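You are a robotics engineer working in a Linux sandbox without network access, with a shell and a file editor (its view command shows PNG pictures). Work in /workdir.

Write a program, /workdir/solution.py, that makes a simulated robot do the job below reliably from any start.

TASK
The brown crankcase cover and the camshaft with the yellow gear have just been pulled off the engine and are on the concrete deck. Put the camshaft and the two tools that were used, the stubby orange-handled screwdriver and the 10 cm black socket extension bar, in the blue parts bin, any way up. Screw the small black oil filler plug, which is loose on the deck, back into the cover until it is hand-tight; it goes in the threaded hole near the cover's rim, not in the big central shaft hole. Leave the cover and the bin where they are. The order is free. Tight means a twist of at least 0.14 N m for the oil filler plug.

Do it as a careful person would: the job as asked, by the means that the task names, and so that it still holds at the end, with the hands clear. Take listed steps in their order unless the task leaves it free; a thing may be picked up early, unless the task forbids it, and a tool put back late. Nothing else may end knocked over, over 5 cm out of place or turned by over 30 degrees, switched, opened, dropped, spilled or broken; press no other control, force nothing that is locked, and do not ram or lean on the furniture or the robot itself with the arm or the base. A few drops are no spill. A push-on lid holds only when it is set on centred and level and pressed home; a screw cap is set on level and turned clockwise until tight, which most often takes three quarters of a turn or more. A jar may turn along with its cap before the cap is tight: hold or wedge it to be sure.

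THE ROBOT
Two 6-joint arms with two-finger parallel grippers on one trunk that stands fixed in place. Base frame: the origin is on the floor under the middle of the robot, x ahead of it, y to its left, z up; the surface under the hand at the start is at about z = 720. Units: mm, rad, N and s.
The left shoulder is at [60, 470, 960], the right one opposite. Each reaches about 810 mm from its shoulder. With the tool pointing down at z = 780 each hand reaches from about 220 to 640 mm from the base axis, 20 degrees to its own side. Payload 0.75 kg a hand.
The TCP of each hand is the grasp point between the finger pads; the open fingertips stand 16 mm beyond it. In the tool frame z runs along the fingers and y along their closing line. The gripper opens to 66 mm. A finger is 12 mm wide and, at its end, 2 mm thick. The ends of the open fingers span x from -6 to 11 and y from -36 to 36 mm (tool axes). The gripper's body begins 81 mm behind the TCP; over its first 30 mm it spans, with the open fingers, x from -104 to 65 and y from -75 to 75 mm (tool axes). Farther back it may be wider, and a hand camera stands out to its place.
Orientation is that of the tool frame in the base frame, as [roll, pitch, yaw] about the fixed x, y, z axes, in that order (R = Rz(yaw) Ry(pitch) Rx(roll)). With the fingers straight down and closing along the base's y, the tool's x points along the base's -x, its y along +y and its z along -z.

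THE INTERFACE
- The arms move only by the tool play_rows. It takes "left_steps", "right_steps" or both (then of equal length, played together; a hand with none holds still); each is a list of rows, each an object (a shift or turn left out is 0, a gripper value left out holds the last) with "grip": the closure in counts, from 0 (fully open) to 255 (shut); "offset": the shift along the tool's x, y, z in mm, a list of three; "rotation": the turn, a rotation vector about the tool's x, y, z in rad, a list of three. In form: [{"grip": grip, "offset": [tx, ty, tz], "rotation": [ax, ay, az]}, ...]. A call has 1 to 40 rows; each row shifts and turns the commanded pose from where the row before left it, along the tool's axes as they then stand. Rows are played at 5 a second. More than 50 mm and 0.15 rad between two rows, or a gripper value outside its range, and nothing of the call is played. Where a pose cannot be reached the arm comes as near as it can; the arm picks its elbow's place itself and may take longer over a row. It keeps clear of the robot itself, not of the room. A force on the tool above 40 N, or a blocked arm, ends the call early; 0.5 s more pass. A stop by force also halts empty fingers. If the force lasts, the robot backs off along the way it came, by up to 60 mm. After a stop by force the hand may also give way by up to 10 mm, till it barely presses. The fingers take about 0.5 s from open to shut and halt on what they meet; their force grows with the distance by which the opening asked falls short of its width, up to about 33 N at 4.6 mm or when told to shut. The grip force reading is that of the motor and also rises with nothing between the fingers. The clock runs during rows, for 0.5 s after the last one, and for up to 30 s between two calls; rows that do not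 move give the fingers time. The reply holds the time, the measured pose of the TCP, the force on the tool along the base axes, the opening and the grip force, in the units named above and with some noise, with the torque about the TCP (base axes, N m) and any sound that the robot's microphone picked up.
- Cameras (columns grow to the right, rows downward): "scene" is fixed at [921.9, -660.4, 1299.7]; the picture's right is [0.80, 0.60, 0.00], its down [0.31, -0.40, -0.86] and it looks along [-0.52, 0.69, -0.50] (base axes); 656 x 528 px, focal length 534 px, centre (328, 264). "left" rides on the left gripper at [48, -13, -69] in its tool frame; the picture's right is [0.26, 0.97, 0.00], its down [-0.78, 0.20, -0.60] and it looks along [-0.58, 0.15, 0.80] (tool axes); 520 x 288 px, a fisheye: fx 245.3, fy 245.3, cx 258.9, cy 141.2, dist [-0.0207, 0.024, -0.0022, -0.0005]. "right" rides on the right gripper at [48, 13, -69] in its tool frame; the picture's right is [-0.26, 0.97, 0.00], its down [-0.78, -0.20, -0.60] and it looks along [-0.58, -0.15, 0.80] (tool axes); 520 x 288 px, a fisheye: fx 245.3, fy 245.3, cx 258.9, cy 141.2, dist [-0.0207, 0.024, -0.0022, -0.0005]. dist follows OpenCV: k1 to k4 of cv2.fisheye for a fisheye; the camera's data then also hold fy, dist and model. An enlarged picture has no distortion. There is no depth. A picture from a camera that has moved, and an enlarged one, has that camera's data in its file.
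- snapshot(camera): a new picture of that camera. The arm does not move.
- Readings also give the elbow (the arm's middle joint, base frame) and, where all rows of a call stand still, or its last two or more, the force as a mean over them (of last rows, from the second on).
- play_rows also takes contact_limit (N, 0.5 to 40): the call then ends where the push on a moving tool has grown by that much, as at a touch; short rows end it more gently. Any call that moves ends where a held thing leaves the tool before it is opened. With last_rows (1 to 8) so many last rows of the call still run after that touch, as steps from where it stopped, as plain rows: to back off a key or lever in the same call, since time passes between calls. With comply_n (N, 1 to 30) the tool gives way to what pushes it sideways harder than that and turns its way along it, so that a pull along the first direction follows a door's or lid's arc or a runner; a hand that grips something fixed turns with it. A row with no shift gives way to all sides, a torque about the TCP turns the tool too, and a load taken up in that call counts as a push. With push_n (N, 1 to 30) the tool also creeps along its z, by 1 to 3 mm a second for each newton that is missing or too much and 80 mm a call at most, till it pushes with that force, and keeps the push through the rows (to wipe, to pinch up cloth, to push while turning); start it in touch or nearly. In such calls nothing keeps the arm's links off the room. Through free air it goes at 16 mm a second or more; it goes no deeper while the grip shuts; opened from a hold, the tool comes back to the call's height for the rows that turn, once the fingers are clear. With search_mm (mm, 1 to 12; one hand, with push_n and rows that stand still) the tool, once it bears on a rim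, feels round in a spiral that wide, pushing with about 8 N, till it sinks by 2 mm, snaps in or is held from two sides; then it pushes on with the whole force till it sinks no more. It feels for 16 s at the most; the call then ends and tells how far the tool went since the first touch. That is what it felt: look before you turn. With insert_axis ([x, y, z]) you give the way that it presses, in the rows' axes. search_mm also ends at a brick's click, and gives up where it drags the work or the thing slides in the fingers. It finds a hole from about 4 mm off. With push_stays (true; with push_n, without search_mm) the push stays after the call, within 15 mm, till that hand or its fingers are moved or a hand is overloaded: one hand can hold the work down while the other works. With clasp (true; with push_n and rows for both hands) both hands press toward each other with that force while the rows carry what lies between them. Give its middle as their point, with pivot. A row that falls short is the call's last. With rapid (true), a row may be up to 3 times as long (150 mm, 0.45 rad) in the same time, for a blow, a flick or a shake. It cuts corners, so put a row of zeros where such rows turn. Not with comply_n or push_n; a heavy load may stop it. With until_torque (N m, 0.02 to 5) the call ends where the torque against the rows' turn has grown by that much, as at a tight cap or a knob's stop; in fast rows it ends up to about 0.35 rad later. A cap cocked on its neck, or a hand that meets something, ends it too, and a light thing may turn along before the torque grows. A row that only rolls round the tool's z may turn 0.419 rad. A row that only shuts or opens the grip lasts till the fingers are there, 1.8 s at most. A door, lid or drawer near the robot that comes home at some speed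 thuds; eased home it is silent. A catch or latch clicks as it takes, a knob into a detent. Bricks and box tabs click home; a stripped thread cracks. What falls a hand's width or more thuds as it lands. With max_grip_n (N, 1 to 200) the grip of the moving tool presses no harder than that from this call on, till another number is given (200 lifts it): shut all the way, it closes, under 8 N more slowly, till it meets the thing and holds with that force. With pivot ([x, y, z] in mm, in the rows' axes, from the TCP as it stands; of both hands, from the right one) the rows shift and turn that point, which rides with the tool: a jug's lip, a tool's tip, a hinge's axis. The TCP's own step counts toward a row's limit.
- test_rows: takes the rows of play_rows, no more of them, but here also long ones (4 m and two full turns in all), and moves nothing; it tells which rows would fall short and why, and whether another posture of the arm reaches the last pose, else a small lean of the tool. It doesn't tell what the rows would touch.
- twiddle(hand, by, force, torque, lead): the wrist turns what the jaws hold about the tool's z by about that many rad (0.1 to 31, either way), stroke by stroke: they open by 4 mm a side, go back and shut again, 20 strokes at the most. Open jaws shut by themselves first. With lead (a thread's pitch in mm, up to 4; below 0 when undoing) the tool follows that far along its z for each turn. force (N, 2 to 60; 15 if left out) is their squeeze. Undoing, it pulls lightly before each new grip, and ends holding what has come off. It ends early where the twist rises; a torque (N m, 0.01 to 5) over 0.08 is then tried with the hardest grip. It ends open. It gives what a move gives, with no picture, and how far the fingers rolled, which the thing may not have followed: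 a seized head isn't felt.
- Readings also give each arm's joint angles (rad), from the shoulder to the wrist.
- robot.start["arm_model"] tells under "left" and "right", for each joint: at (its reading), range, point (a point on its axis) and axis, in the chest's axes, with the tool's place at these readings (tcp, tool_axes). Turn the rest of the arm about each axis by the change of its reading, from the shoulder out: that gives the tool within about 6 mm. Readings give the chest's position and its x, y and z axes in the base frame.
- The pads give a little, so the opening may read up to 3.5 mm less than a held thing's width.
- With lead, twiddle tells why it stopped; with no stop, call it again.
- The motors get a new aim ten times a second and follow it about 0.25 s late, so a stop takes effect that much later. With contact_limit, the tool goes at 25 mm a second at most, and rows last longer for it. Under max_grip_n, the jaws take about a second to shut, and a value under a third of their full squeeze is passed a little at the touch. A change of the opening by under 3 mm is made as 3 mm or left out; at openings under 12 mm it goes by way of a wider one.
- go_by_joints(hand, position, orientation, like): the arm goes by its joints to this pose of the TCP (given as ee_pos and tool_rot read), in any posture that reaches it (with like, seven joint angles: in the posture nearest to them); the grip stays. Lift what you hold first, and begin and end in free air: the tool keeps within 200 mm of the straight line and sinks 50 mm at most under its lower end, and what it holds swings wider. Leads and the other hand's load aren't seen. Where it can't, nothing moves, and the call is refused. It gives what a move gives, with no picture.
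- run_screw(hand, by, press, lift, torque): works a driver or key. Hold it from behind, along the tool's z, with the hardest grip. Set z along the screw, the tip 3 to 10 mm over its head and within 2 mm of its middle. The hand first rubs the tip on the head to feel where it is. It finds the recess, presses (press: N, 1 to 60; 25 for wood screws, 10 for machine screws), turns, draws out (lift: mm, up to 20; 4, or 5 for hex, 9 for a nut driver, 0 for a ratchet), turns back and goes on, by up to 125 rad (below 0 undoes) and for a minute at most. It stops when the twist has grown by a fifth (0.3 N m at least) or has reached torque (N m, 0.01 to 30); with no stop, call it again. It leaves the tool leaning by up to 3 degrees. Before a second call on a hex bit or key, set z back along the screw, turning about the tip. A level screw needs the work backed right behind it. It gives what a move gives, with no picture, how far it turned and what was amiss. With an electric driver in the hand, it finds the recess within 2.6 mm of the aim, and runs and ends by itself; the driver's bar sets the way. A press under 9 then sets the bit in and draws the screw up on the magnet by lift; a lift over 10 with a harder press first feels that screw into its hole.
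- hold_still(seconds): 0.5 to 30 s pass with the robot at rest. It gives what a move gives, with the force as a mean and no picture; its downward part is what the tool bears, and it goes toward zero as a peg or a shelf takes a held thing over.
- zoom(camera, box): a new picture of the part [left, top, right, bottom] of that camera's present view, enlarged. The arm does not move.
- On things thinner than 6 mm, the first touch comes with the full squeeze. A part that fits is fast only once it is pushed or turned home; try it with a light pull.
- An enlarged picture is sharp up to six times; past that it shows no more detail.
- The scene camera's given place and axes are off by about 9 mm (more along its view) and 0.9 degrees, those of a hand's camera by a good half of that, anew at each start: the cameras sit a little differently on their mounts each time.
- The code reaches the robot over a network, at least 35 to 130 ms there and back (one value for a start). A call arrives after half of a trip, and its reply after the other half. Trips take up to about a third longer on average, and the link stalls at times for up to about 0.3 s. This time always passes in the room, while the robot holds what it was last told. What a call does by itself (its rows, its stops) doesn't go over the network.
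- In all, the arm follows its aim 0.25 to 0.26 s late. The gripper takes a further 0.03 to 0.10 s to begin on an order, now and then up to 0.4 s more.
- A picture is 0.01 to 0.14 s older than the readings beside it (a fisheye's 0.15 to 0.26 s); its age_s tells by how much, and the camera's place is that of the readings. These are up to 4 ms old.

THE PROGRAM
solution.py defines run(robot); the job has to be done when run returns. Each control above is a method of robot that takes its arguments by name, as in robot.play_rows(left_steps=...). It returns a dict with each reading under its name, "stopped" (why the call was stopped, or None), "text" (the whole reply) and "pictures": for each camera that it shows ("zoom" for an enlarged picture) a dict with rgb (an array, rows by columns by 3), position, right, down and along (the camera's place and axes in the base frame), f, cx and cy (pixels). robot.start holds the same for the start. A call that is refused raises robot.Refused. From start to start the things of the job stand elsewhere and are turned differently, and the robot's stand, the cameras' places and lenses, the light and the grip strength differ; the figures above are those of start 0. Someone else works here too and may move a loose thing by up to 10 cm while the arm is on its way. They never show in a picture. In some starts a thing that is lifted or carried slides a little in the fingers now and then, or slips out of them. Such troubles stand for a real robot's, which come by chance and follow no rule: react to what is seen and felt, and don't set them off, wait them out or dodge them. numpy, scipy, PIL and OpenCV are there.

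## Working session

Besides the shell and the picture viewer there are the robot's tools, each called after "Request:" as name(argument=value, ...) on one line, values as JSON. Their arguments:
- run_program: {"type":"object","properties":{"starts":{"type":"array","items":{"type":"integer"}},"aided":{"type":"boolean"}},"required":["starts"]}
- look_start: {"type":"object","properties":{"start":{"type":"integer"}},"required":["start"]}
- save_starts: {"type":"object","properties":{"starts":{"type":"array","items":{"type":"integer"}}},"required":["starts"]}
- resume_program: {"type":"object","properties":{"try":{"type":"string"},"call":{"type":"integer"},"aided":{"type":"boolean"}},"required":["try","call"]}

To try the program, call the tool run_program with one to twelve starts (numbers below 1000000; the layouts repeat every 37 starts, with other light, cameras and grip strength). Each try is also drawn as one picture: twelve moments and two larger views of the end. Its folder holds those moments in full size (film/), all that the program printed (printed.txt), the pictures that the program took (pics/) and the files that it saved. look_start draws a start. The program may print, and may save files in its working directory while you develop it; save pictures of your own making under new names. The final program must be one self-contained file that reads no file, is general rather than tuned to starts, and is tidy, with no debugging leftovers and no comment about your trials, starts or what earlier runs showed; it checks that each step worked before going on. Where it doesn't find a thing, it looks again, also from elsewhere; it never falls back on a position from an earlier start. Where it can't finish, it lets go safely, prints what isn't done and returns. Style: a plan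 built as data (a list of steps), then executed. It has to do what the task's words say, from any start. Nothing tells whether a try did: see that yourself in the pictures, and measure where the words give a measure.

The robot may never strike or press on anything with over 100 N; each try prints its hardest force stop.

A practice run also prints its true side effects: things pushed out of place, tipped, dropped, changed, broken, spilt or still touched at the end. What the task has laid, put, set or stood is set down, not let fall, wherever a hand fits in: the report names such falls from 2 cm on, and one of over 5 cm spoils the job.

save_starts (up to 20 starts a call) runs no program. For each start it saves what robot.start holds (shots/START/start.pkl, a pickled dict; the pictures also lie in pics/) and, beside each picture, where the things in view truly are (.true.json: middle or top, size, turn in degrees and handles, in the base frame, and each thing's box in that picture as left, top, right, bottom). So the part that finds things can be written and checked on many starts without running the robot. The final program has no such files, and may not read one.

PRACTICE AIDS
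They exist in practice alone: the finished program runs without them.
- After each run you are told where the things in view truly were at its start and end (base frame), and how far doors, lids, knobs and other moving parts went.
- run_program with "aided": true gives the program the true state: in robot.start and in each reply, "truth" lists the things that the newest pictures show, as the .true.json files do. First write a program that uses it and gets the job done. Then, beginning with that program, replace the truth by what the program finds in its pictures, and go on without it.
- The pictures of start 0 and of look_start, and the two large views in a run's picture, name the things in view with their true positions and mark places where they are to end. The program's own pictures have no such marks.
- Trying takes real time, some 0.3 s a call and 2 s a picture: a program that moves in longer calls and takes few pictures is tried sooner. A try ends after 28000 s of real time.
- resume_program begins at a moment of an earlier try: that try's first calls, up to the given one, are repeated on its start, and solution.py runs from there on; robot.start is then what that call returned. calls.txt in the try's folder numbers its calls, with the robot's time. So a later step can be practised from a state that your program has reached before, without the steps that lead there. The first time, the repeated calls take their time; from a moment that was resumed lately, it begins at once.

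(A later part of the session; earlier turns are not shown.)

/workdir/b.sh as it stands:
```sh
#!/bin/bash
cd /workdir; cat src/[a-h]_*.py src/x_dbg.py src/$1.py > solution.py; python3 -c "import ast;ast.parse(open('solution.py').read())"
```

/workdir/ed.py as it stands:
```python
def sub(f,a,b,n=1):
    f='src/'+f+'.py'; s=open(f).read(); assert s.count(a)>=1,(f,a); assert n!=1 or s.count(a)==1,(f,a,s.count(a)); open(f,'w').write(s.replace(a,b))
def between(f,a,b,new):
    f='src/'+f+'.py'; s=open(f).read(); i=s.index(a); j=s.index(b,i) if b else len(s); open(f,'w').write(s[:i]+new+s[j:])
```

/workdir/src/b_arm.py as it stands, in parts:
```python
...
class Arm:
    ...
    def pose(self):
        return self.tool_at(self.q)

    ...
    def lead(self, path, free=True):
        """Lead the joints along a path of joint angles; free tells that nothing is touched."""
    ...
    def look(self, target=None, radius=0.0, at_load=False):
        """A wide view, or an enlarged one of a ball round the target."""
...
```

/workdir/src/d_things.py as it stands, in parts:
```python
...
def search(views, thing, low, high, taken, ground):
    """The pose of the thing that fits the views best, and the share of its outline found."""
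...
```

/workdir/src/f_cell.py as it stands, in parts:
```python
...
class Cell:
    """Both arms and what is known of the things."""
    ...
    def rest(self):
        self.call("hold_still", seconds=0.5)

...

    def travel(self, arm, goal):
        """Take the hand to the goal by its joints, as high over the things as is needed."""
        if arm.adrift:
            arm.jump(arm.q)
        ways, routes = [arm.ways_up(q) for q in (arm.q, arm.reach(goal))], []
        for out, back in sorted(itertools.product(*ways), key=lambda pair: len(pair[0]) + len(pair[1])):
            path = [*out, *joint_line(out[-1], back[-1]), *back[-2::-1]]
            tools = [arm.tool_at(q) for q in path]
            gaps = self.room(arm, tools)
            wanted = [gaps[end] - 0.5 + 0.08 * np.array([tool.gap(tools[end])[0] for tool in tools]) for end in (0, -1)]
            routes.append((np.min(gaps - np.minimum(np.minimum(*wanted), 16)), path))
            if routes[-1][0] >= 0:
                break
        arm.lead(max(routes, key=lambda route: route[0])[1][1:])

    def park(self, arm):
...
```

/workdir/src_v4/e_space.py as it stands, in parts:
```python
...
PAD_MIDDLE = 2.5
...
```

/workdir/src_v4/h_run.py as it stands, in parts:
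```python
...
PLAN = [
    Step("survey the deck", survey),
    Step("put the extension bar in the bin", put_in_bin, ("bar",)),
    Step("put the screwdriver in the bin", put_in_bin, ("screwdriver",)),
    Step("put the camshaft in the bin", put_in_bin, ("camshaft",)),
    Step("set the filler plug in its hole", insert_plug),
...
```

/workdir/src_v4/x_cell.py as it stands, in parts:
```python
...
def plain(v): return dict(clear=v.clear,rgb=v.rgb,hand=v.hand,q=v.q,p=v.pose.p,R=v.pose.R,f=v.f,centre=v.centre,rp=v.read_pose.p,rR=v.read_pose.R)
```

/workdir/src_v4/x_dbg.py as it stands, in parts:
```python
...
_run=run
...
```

View /workdir/v/a.png

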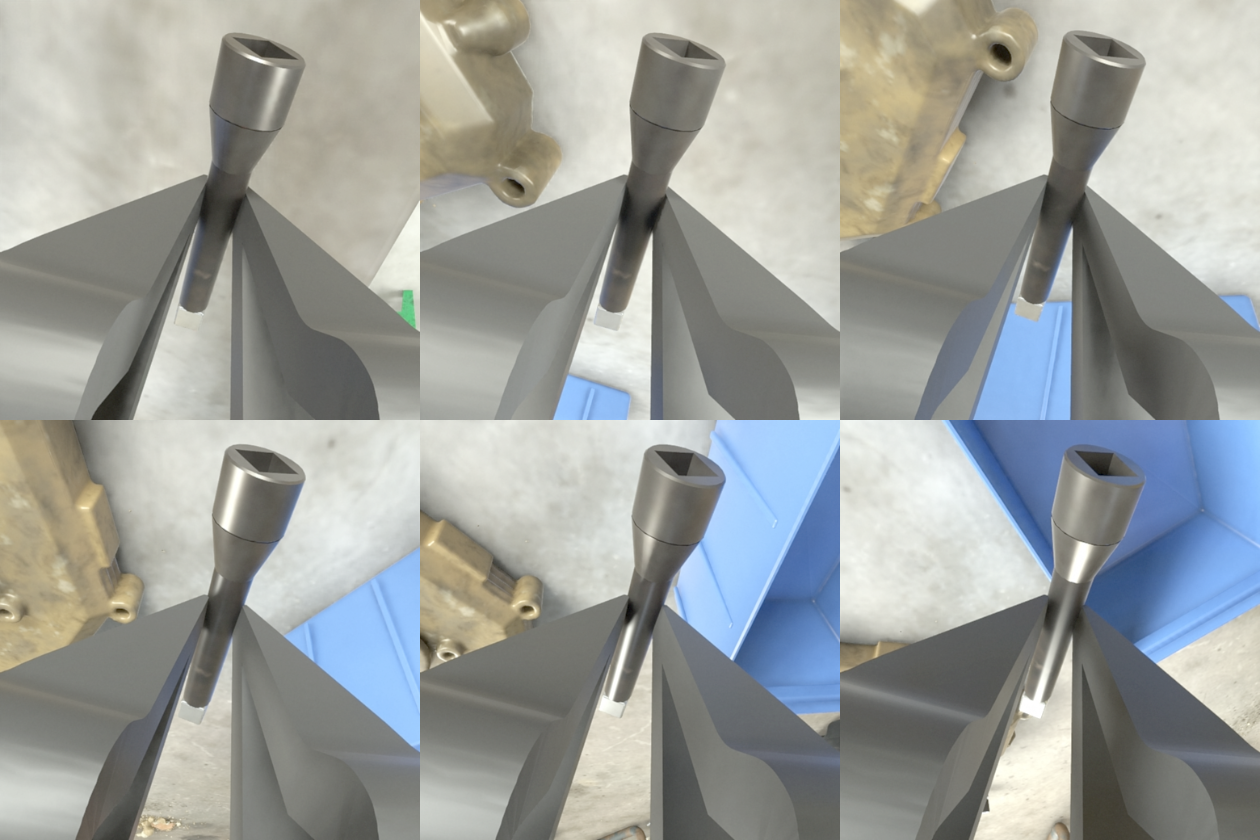

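```bash
cd /workdir && for d in runs/026_* runs/033_* runs/034_*; do [ -f $d/log.txt ] || continue; python3 - $d <<'E'
import sys,re
L=open(sys.argv[1]+'/log.txt').read().split('\n'); o=sys.argv[1][5:].ljust(12)
for i,l in enumerate(L):
    m=re.search(r'at place \[(.*)\] spare.*lean (\S+) foot, middle (\S+) (\S+)',l)
    if m:
        n=[re.search(r'MOVED (\S+ \S+) \[(.*?)\] \[(.*?)\]',x) for x in L[i:i+4]]; n=[x for x in n if x and 'camsh' not in x.group(1)]
        if n: o+=' %s dz %+.0f'%(n[0].group(1)[-3:],float(n[0].group(2).split()[2])-724-float(m.group(4))-float(m.group(1).split()[2]))
o=o.ljust(38)+' cam '+' '.join(re.findall(r'held camshaft \S+ slid (\S+)','\n'.join(L)))
o=o.ljust(60)+' plug '+' '.join(re.findall(r'held plug \S+ slid (\S+)','\n'.join(L)))
print(o[:130])
E
done
```

```text
026_start14  bar dz +4 ver dz +1       cam 1.9 2.6           plug 1.2 0.6
026_start16  bar dz +5 ver dz +2       cam 0.5 4.5 1.0       plug 3.7 1.3 1.0 1.0 0.6
026_start17  bar dz +0 ver dz -3 ver dz +0 cam 3.2 1.4       plug 0.9 0.4
026_start20  bar dz +2 ver dz +0       cam 2.1 1.0           plug 1.3 0.7
026_start29  bar dz +5 ver dz +2       cam 3.5 2.7           plug 1.8 1.0 0.5 0.6
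026_start8   bar dz -2 ver dz +2       cam 3.7 1.9           plug 2.0 1.8
033_start1   bar dz +3 ver dz -0       cam 5.2 7.6 0.8       plug 1.9 0.8
033_start10  bar dz +5 ver dz +0       cam 3.4 3.6           plug 0.7 5.1 0.4
033_start18  bar dz +1 ver dz +3       cam 3.4 1.2           plug 1.1 1.0
033_start20  bar dz +4 ver dz +0       cam 1.8 5.7 0.9       plug 1.1 3.8
033_start23  bar dz +2 ver dz +0       cam 2.7 0.7           plug 1.5 0.7
033_start31  bar dz +4 ver dz +1       cam 2.9 3.3           plug 1.2 1.1
034_start40  bar dz +2 ver dz +2       cam 2.3 2.7           plug 1.2 0.7
034_start42  bar dz +1 ver dz +1       cam 1.7 5.8 1.2 1.8   plug 1.4 0.8
034_start46  bar dz +4 ver dz +1       cam 1.9 1.1           plug 1.4 1.0
034_start50  bar dz +4 ver dz +1       cam 2.9 0.9           plug 2.1 0.3 4.2 1.0 9.1 5.7 1.7 0.4 0.6
034_start52  bar dz +2 ver dz -0       cam 1.3 1.6           plug 1.8 0.5 9.5 2.4
034_start58  bar dz +4 ver dz +1       cam 0.8 1.4           plug 0.7 0.7
034_start61  bar dz +3 ver dz +0       cam 1.1 1.2           plug 1.6 0.8
034_start62  ver dz -0                 cam 2.1 0.8           plug 1.4 1.8 0.8 1.4
034_start65  bar dz +1 ver dz +1       cam 2.2 0.8           plug 1.0 0.7
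```

```bash
cd /workdir && python3 - <<'E'
from ed import *
sub('f_cell','''    def travel(self, arm, goal):
        """Take the hand to the goal by its joints, as high over the things as is needed."""
''','''    def route(self, arm, goal):
        """A path of joint angles to the goal, as high over the things as is needed."""
''')
sub('f_cell','''        arm.lead(max(routes, key=lambda route: route[0])[1][1:])
''','''        return max(routes, key=lambda route: route[0])[1][1:]

    def travel(self, arm, goal):
        arm.lead(self.route(arm, goal))
''')
E
cat > src/x_exp15.py <<'E'
INHAND=[]
def snap(cell,arm):
    t=arm.load; cell.rest(); v=arm.look(arm.pose([PAD_MIDDLE,0,10]),55,at_load=True)
    tt=[x for x in cell.state.get('truth',[]) if x['name']==KEY[t.name]]
    INHAND.append(dict(name=t.name,view=plain(v),tool=(arm.pose.p,arm.pose.R),held=(arm.held.p,arm.held.R),w=arm.opening,true=tt and tt[0]['centre']))
def _travel(cell,arm,goal):
    path=cell.route(arm,goal)
    if not arm.load: return arm.lead(path)
    snap(cell,arm)
    for leg in np.array_split(path,len(path)//7+1):
        arm.lead(leg); snap(cell,arm)
Cell.travel=_travel
del PLAN[3:]
def run(robot):
    try: _run(robot)
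    except Exception: traceback.print_exc(file=__import__('sys').stdout)
    pickle.dump(INHAND,open('inhand.pkl','wb'))
E
./b.sh x_exp15
```

```text
(no output)
```

Request:
run_program(starts=[62,1,20,10,42,48,56,59], aided=true)

```text
start 62: the program ran to its end; ended at 220 s after 134 calls; force stops 0; side effects: none; picture: runs/036_start62/film.png
truly, at the start (base frame, mm): camshaft middle [391.0, 228.0, 793.0], turned -179.0 degrees; parts bin top [638.0, 189.0, 724.0], turned -138.0 degrees; stubby screwdriver middle [320.0, 363.0, 734.0], turned 168.0 degrees; parts bin middle [638.0, 189.0, 782.0], turned -138.0 degrees; extension bar middle [319.0, -14.0, 729.0], turned 47.0 degrees; crankcase cover middle [518.0, -105.0, 748.0], turned -5.0 degrees
truly, at the end (base frame, mm): camshaft middle [391.0, 228.0, 793.0], turned -179.0 degrees; parts bin top [638.0, 189.0, 724.0], turned -138.0 degrees; stubby screwdriver middle [626.0, 201.0, 737.0], turned -127.0 degrees; parts bin middle [638.0, 189.0, 782.0], turned -138.0 degrees; extension bar middle [610.0, 229.0, 733.0], turned -171.0 degrees; crankcase cover middle [518.0, -105.0, 748.0], turned -5.0 degrees; parts bag middle [926.0, 261.0, 813.0], turned -98.0 degrees; parts bag middle [942.0, 380.0, 814.0], turned -98.0 degrees; parts bag middle [999.0, 282.0, 949.0], turned -93.0 degrees; parts box middle [1020.0, 302.0, 893.0], turned -93.0 degrees; parts bag middle [1020.0, 304.0, 932.0], turned -89.0 degrees; parts box middle [1020.0, 302.0, 835.0], turned -94.0 degrees; parts bag middle [1017.0, 365.0, 949.0], turned -93.0 degrees; oil filler plug middle [600.0, -290.0, 738.0], turned 0.0 degrees; parts bag middle [959.0, 499.0, 814.0], turned -98.0 degrees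; parts bag middle [1062.0, 273.0, 961.0], turned -161.0 degrees
Done: survey the deck.
Done: put the extension bar in the bin.
Done: put the screwdriver in the bin.
The job is done.

start 1: the program ran to its end; ended at 200 s after 124 calls; force stops 0; side effects: none; picture: runs/036_start1/film.png
truly, at the start (base frame, mm): camshaft middle [260.0, 213.0, 793.0], turned -158.0 degrees; parts bin top [559.0, 164.0, 724.0], turned 67.0 degrees; stubby screwdriver middle [371.0, 215.0, 734.0], turned 97.0 degrees; parts bin middle [559.0, 164.0, 782.0], turned 67.0 degrees; extension bar middle [260.0, -9.0, 729.0], turned -66.0 degrees; crankcase cover middle [448.0, -145.0, 748.0], turned 178.0 degrees
truly, at the end (base frame, mm): camshaft middle [260.0, 213.0, 793.0], turned -158.0 degrees; parts bin top [559.0, 164.0, 724.0], turned 67.0 degrees; stubby screwdriver middle [511.0, 190.0, 737.0], turned 73.0 degrees; parts bin middle [559.0, 164.0, 782.0], turned 67.0 degrees; extension bar middle [600.0, 146.0, 731.0], turned 79.0 degrees; crankcase cover middle [448.0, -145.0, 748.0], turned 178.0 degrees; oil filler plug middle [550.0, -290.0, 738.0], turned 0.0 degrees
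Done: survey the deck.
Done: put the extension bar in the bin.
Done: put the screwdriver in the bin.
The job is done.

start 20: the program ran to its end; ended at 211 s after 140 calls; force stops 0; side effects: none; picture: runs/036_start20/film.png
truly, at the start (base frame, mm): camshaft middle [382.0, 289.0, 793.0], turned 53.0 degrees; parts bin top [566.0, 241.0, 724.0], turned -172.0 degrees; stubby screwdriver middle [235.0, 337.0, 734.0], turned 72.0 degrees; parts bin middle [566.0, 241.0, 782.0], turned -172.0 degrees; extension bar middle [240.0, 187.0, 729.0], turned -148.0 degrees; crankcase cover middle [548.0, -70.0, 748.0], turned -160.0 degrees; oil filler plug middle [550.0, -240.0, 738.0], turned 0.0 degrees
truly, at the end (base frame, mm): camshaft middle [382.0, 289.0, 793.0], turned 53.0 degrees; parts bin top [566.0, 241.0, 724.0], turned -172.0 degrees; stubby screwdriver middle [582.0, 225.0, 737.0], turned 35.0 degrees; parts bin middle [566.0, 241.0, 782.0], turned -172.0 degrees; extension bar middle [556.0, 288.0, 733.0], turned -28.0 degrees; crankcase cover middle [548.0, -70.0, 748.0], turned -160.0 degrees; parts bag middle [876.0, 311.0, 813.0], turned -98.0 degrees; parts bag middle [892.0, 430.0, 814.0], turned -98.0 degrees; parts bag middle [949.0, 332.0, 949.0], turned -93.0 degrees; oil filler plug middle [550.0, -240.0, 738.0], turned 0.0 degrees; parts box middle [970.0, 352.0, 893.0], turned -93.0 degrees; parts bag middle [970.0, 354.0, 932.0], turned -89.0 degrees; parts box middle [970.0, 352.0, 835.0], turned -94.0 degrees
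Done: survey the deck.
Done: put the extension bar in the bin.
Done: put the screwdriver in the bin.
The job is done.

start 10: the program ran to its end; ended at 197 s after 128 calls; force stops 0; side effects: none; picture: runs/036_start10/film.png
truly, at the start (base frame, mm): camshaft middle [459.0, 119.0, 793.0], turned -55.0 degrees; stubby screwdriver middle [419.0, 266.0, 734.0], turned -151.0 degrees; parts bin middle [717.0, 313.0, 782.0], turned -120.0 degrees; extension bar middle [345.0, 135.0, 729.0], turned -85.0 degrees; crankcase cover middle [498.0, -60.0, 748.0], turned -179.0 degrees
truly, at the end (base frame, mm): camshaft middle [459.0, 119.0, 793.0], turned -55.0 degrees; parts bin top [717.0, 313.0, 724.0], turned -120.0 degrees; stubby screwdriver middle [757.0, 297.0, 737.0], turned -117.0 degrees; parts bin middle [717.0, 313.0, 782.0], turned -120.0 degrees; extension bar middle [688.0, 337.0, 733.0], turned -140.0 degrees; crankcase cover middle [498.0, -60.0, 748.0], turned -179.0 degrees; parts bag middle [976.0, 261.0, 813.0], turned -98.0 degrees; parts bag middle [992.0, 380.0, 814.0], turned -98.0 degrees; parts bag middle [1049.0, 282.0, 949.0], turned -93.0 degrees; parts bag middle [1009.0, 499.0, 814.0], turned -98.0 degrees; plaster flake middle [454.0, 609.0, 721.0], turned -40.0 degrees; parts box middle [1070.0, 302.0, 893.0], turned -93.0 degrees; parts bag middle [1070.0, 304.0, 932.0], turned -89.0 degrees; parts box middle [1070.0, 302.0, 835.0], turned -94.0 degrees; parts bag middle [1067.0, 365.0, 949.0], turned -93.0 degrees; parts box middle [1077.0, 429.0, 893.0], turned -94.0 degrees
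Done: survey the deck.
Done: put the extension bar in the bin.
Done: put the screwdriver in the bin.
The job is done.

start 42: the program ran to its end; ended at 209 s after 130 calls; force stops 0; side effects: none; picture: runs/036_start42/film.png
truly, at the start (base frame, mm): camshaft middle [356.0, 242.0, 793.0], turned -122.0 degrees; stubby screwdriver middle [332.0, 375.0, 734.0], turned -64.0 degrees; parts bin middle [578.0, 301.0, 782.0], turned -136.0 degrees; extension bar middle [358.0, 35.0, 729.0], turned 83.0 degrees; crankcase cover middle [566.0, 9.0, 748.0], turned -2.0 degrees; oil filler plug middle [600.0, -240.0, 738.0], turned 0.0 degrees
truly, at the end (base frame, mm): camshaft middle [356.0, 242.0, 793.0], turned -122.0 degrees; parts bin top [578.0, 301.0, 724.0], turned -136.0 degrees; stubby screwdriver middle [579.0, 298.0, 737.0], turned 32.0 degrees; parts bin middle [578.0, 301.0, 782.0], turned -136.0 degrees; extension bar middle [547.0, 335.0, 733.0], turned -165.0 degrees; crankcase cover middle [566.0, 9.0, 748.0], turned -2.0 degrees; parts bag middle [926.0, 311.0, 813.0], turned -98.0 degrees; parts bag middle [942.0, 430.0, 814.0], turned -98.0 degrees; parts bag middle [999.0, 332.0, 949.0], turned -93.0 degrees; oil filler plug middle [600.0, -240.0, 738.0], turned 0.0 degrees; parts box middle [1020.0, 352.0, 893.0], turned -93.0 degrees
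Done: survey the deck.
Done: put the extension bar in the bin.
Done: put the screwdriver in the bin.
The job is done.

start 48: the program ran to its end; ended at 209 s after 129 calls; force stops 0; side effects: none; picture: runs/036_start48/film.png
truly, at the start (base frame, mm): camshaft middle [336.0, 189.0, 793.0], turned -95.0 degrees; parts bin top [600.0, 321.0, 724.0], turned -128.0 degrees; stubby screwdriver middle [224.0, 195.0, 734.0], turned -111.0 degrees; parts bin middle [600.0, 321.0, 782.0], turned -128.0 degrees; extension bar middle [246.0, -19.0, 729.0], turned -49.0 degrees; crankcase cover middle [567.0, -2.0, 748.0], turned 86.0 degrees; oil filler plug middle [550.0, -290.0, 738.0], turned 0.0 degrees
truly, at the end (base frame, mm): camshaft middle [336.0, 189.0, 793.0], turned -95.0 degrees; parts bin top [600.0, 321.0, 724.0], turned -128.0 degrees; stubby screwdriver middle [624.0, 329.0, 737.0], turned -78.0 degrees; parts bin middle [600.0, 321.0, 782.0], turned -128.0 degrees; extension bar middle [574.0, 340.0, 733.0], turned 30.0 degrees; crankcase cover middle [567.0, -2.0, 748.0], turned 86.0 degrees; plaster flake middle [354.0, 609.0, 721.0], turned -40.0 degrees; parts bag middle [876.0, 261.0, 813.0], turned -98.0 degrees; oil filler plug middle [550.0, -290.0, 738.0], turned 0.0 degrees; parts bag middle [892.0, 380.0, 814.0], turned -98.0 degrees; plaster flake middle [555.0, 718.0, 721.0], turned -80.0 degrees; parts bag middle [949.0, 282.0, 949.0], turned -93.0 degrees; parts bag middle [909.0, 499.0, 814.0], turned -98.0 degrees
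Done: survey the deck.
Done: put the extension bar in the bin.
Done: put the screwdriver in the bin.
The job is done.

start 56: the program ran to its end; ended at 204 s after 133 calls; force stops 0; side effects: none; picture: runs/036_start56/film.png
truly, at the start (base frame, mm): camshaft middle [410.0, 154.0, 793.0], turned 161.0 degrees; parts bin top [612.0, 230.0, 724.0], turned -36.0 degrees; stubby screwdriver middle [337.0, 339.0, 734.0], turned -116.0 degrees; parts bin middle [612.0, 230.0, 782.0], turned -36.0 degrees; extension bar middle [293.0, 62.0, 729.0], turned -15.0 degrees; crankcase cover middle [487.0, -181.0, 748.0], turned -174.0 degrees
truly, at the end (base frame, mm): camshaft middle [410.0, 154.0, 793.0], turned 161.0 degrees; parts bin top [612.0, 230.0, 724.0], turned -36.0 degrees; stubby screwdriver middle [580.0, 189.0, 737.0], turned 117.0 degrees; parts bin middle [612.0, 230.0, 782.0], turned -36.0 degrees; extension bar middle [601.0, 203.0, 733.0], turned 89.0 degrees; crankcase cover middle [487.0, -181.0, 748.0], turned -174.0 degrees; plaster flake middle [404.0, 559.0, 721.0], turned -40.0 degrees; parts bag middle [926.0, 211.0, 813.0], turned -98.0 degrees; parts bag middle [942.0, 330.0, 814.0], turned -98.0 degrees; oil filler plug middle [600.0, -340.0, 738.0], turned 0.0 degrees; parts bag middle [959.0, 449.0, 814.0], turned -98.0 degrees; parts bag middle [999.0, 232.0, 949.0], turned -93.0 degrees
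Done: survey the deck.
Done: put the extension bar in the bin.
Done: put the screwdriver in the bin.
The job is done.

start 59: the program ran to its end; ended at 233 s after 146 calls; force stops 0; side effects: none; picture: runs/036_start59/film.png
truly, at the start (base frame, mm): camshaft middle [345.0, 307.0, 793.0], turned 104.0 degrees; parts bin top [702.0, 275.0, 724.0], turned 106.0 degrees; stubby screwdriver middle [309.0, 507.0, 734.0], turned 90.0 degrees; parts bin middle [702.0, 275.0, 782.0], turned 106.0 degrees; extension bar middle [465.0, 256.0, 729.0], turned -153.0 degrees; crankcase cover middle [464.0, -24.0, 748.0], turned 163.0 degrees
truly, at the end (base frame, mm): camshaft middle [345.0, 307.0, 793.0], turned 104.0 degrees; parts bin top [702.0, 275.0, 724.0], turned 106.0 degrees; stubby screwdriver middle [660.0, 274.0, 737.0], turned -166.0 degrees; parts bin middle [702.0, 275.0, 782.0], turned 106.0 degrees; extension bar middle [675.0, 305.0, 731.0], turned 10.0 degrees; crankcase cover middle [464.0, -24.0, 748.0], turned 163.0 degrees; parts bag middle [926.0, 361.0, 813.0], turned -98.0 degrees; parts bag middle [942.0, 480.0, 814.0], turned -98.0 degrees; parts bag middle [999.0, 382.0, 949.0], turned -93.0 degrees; parts box middle [1020.0, 402.0, 893.0], turned -93.0 degrees; parts box middle [1020.0, 402.0, 835.0], turned -94.0 degrees; parts bag middle [1020.0, 404.0, 932.0], turned -89.0 degrees; parts bag middle [1017.0, 464.0, 949.0], turned -93.0 degrees; parts bag middle [1062.0, 372.0, 961.0], turned -161.0 degrees; parts bag middle [1065.0, 431.0, 962.0], turned -95.0 degrees
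Done: survey the deck.
Done: put the extension bar in the bin.
Done: put the screwdriver in the bin.
The job is done.
```

```bash
cd /workdir && ls && wc -l src/*.py && cat b.sh
```

```text
an1.py
an2.py
an3.py
an4.py
an5.py
an6.py
an7.py
an8.py
an9.py
b.sh
dev.py
ed.py
ev.py
lib.py
mont.py
off.py
pics
rep.sh
runs
sfm.py
shots
solution.py
sp.sh
src
src_v1
src_v2
src_v3
src_v4
start0
t1.py
t10.py
t11.py
t12.py
t13.py
t14.py
t15.py
t16.py
t17.py
t18.py
t19.py
t2.py
t20.py
t21.py
t22.py
t23.py
t24.py
t3.py
t4.py
t5.py
t6.py
t7.py
t8.py
t9.py
v
   274 src/a_geom.py
   231 src/b_arm.py
   167 src/c_vision.py
   168 src/d_things.py
   187 src/e_space.py
   212 src/f_cell.py
   484 src/g_steps.py
    68 src/h_run.py
    29 src/x_cell.py
    81 src/x_dbg.py
    29 src/x_exp1.py
     4 src/x_exp10.py
    14 src/x_exp11.py
     8 src/x_exp12.py
    10 src/x_exp13.py
    20 src/x_exp14.py
    17 src/x_exp15.py
    41 src/x_exp2.py
     8 src/x_exp3.py
    12 src/x_exp4.py
    12 src/x_exp5.py
     7 src/x_exp6.py
     8 src/x_exp7.py
    25 src/x_exp8.py
    31 src/x_exp9.py
     0 src/x_none.py
    13 src/x_res.py
  2160 total
#!/bin/bash
cd /workdir; cat src/[a-h]_*.py src/x_dbg.py src/$1.py > solution.py; python3 -c "import ast;ast.parse(open('solution.py').read())"
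```

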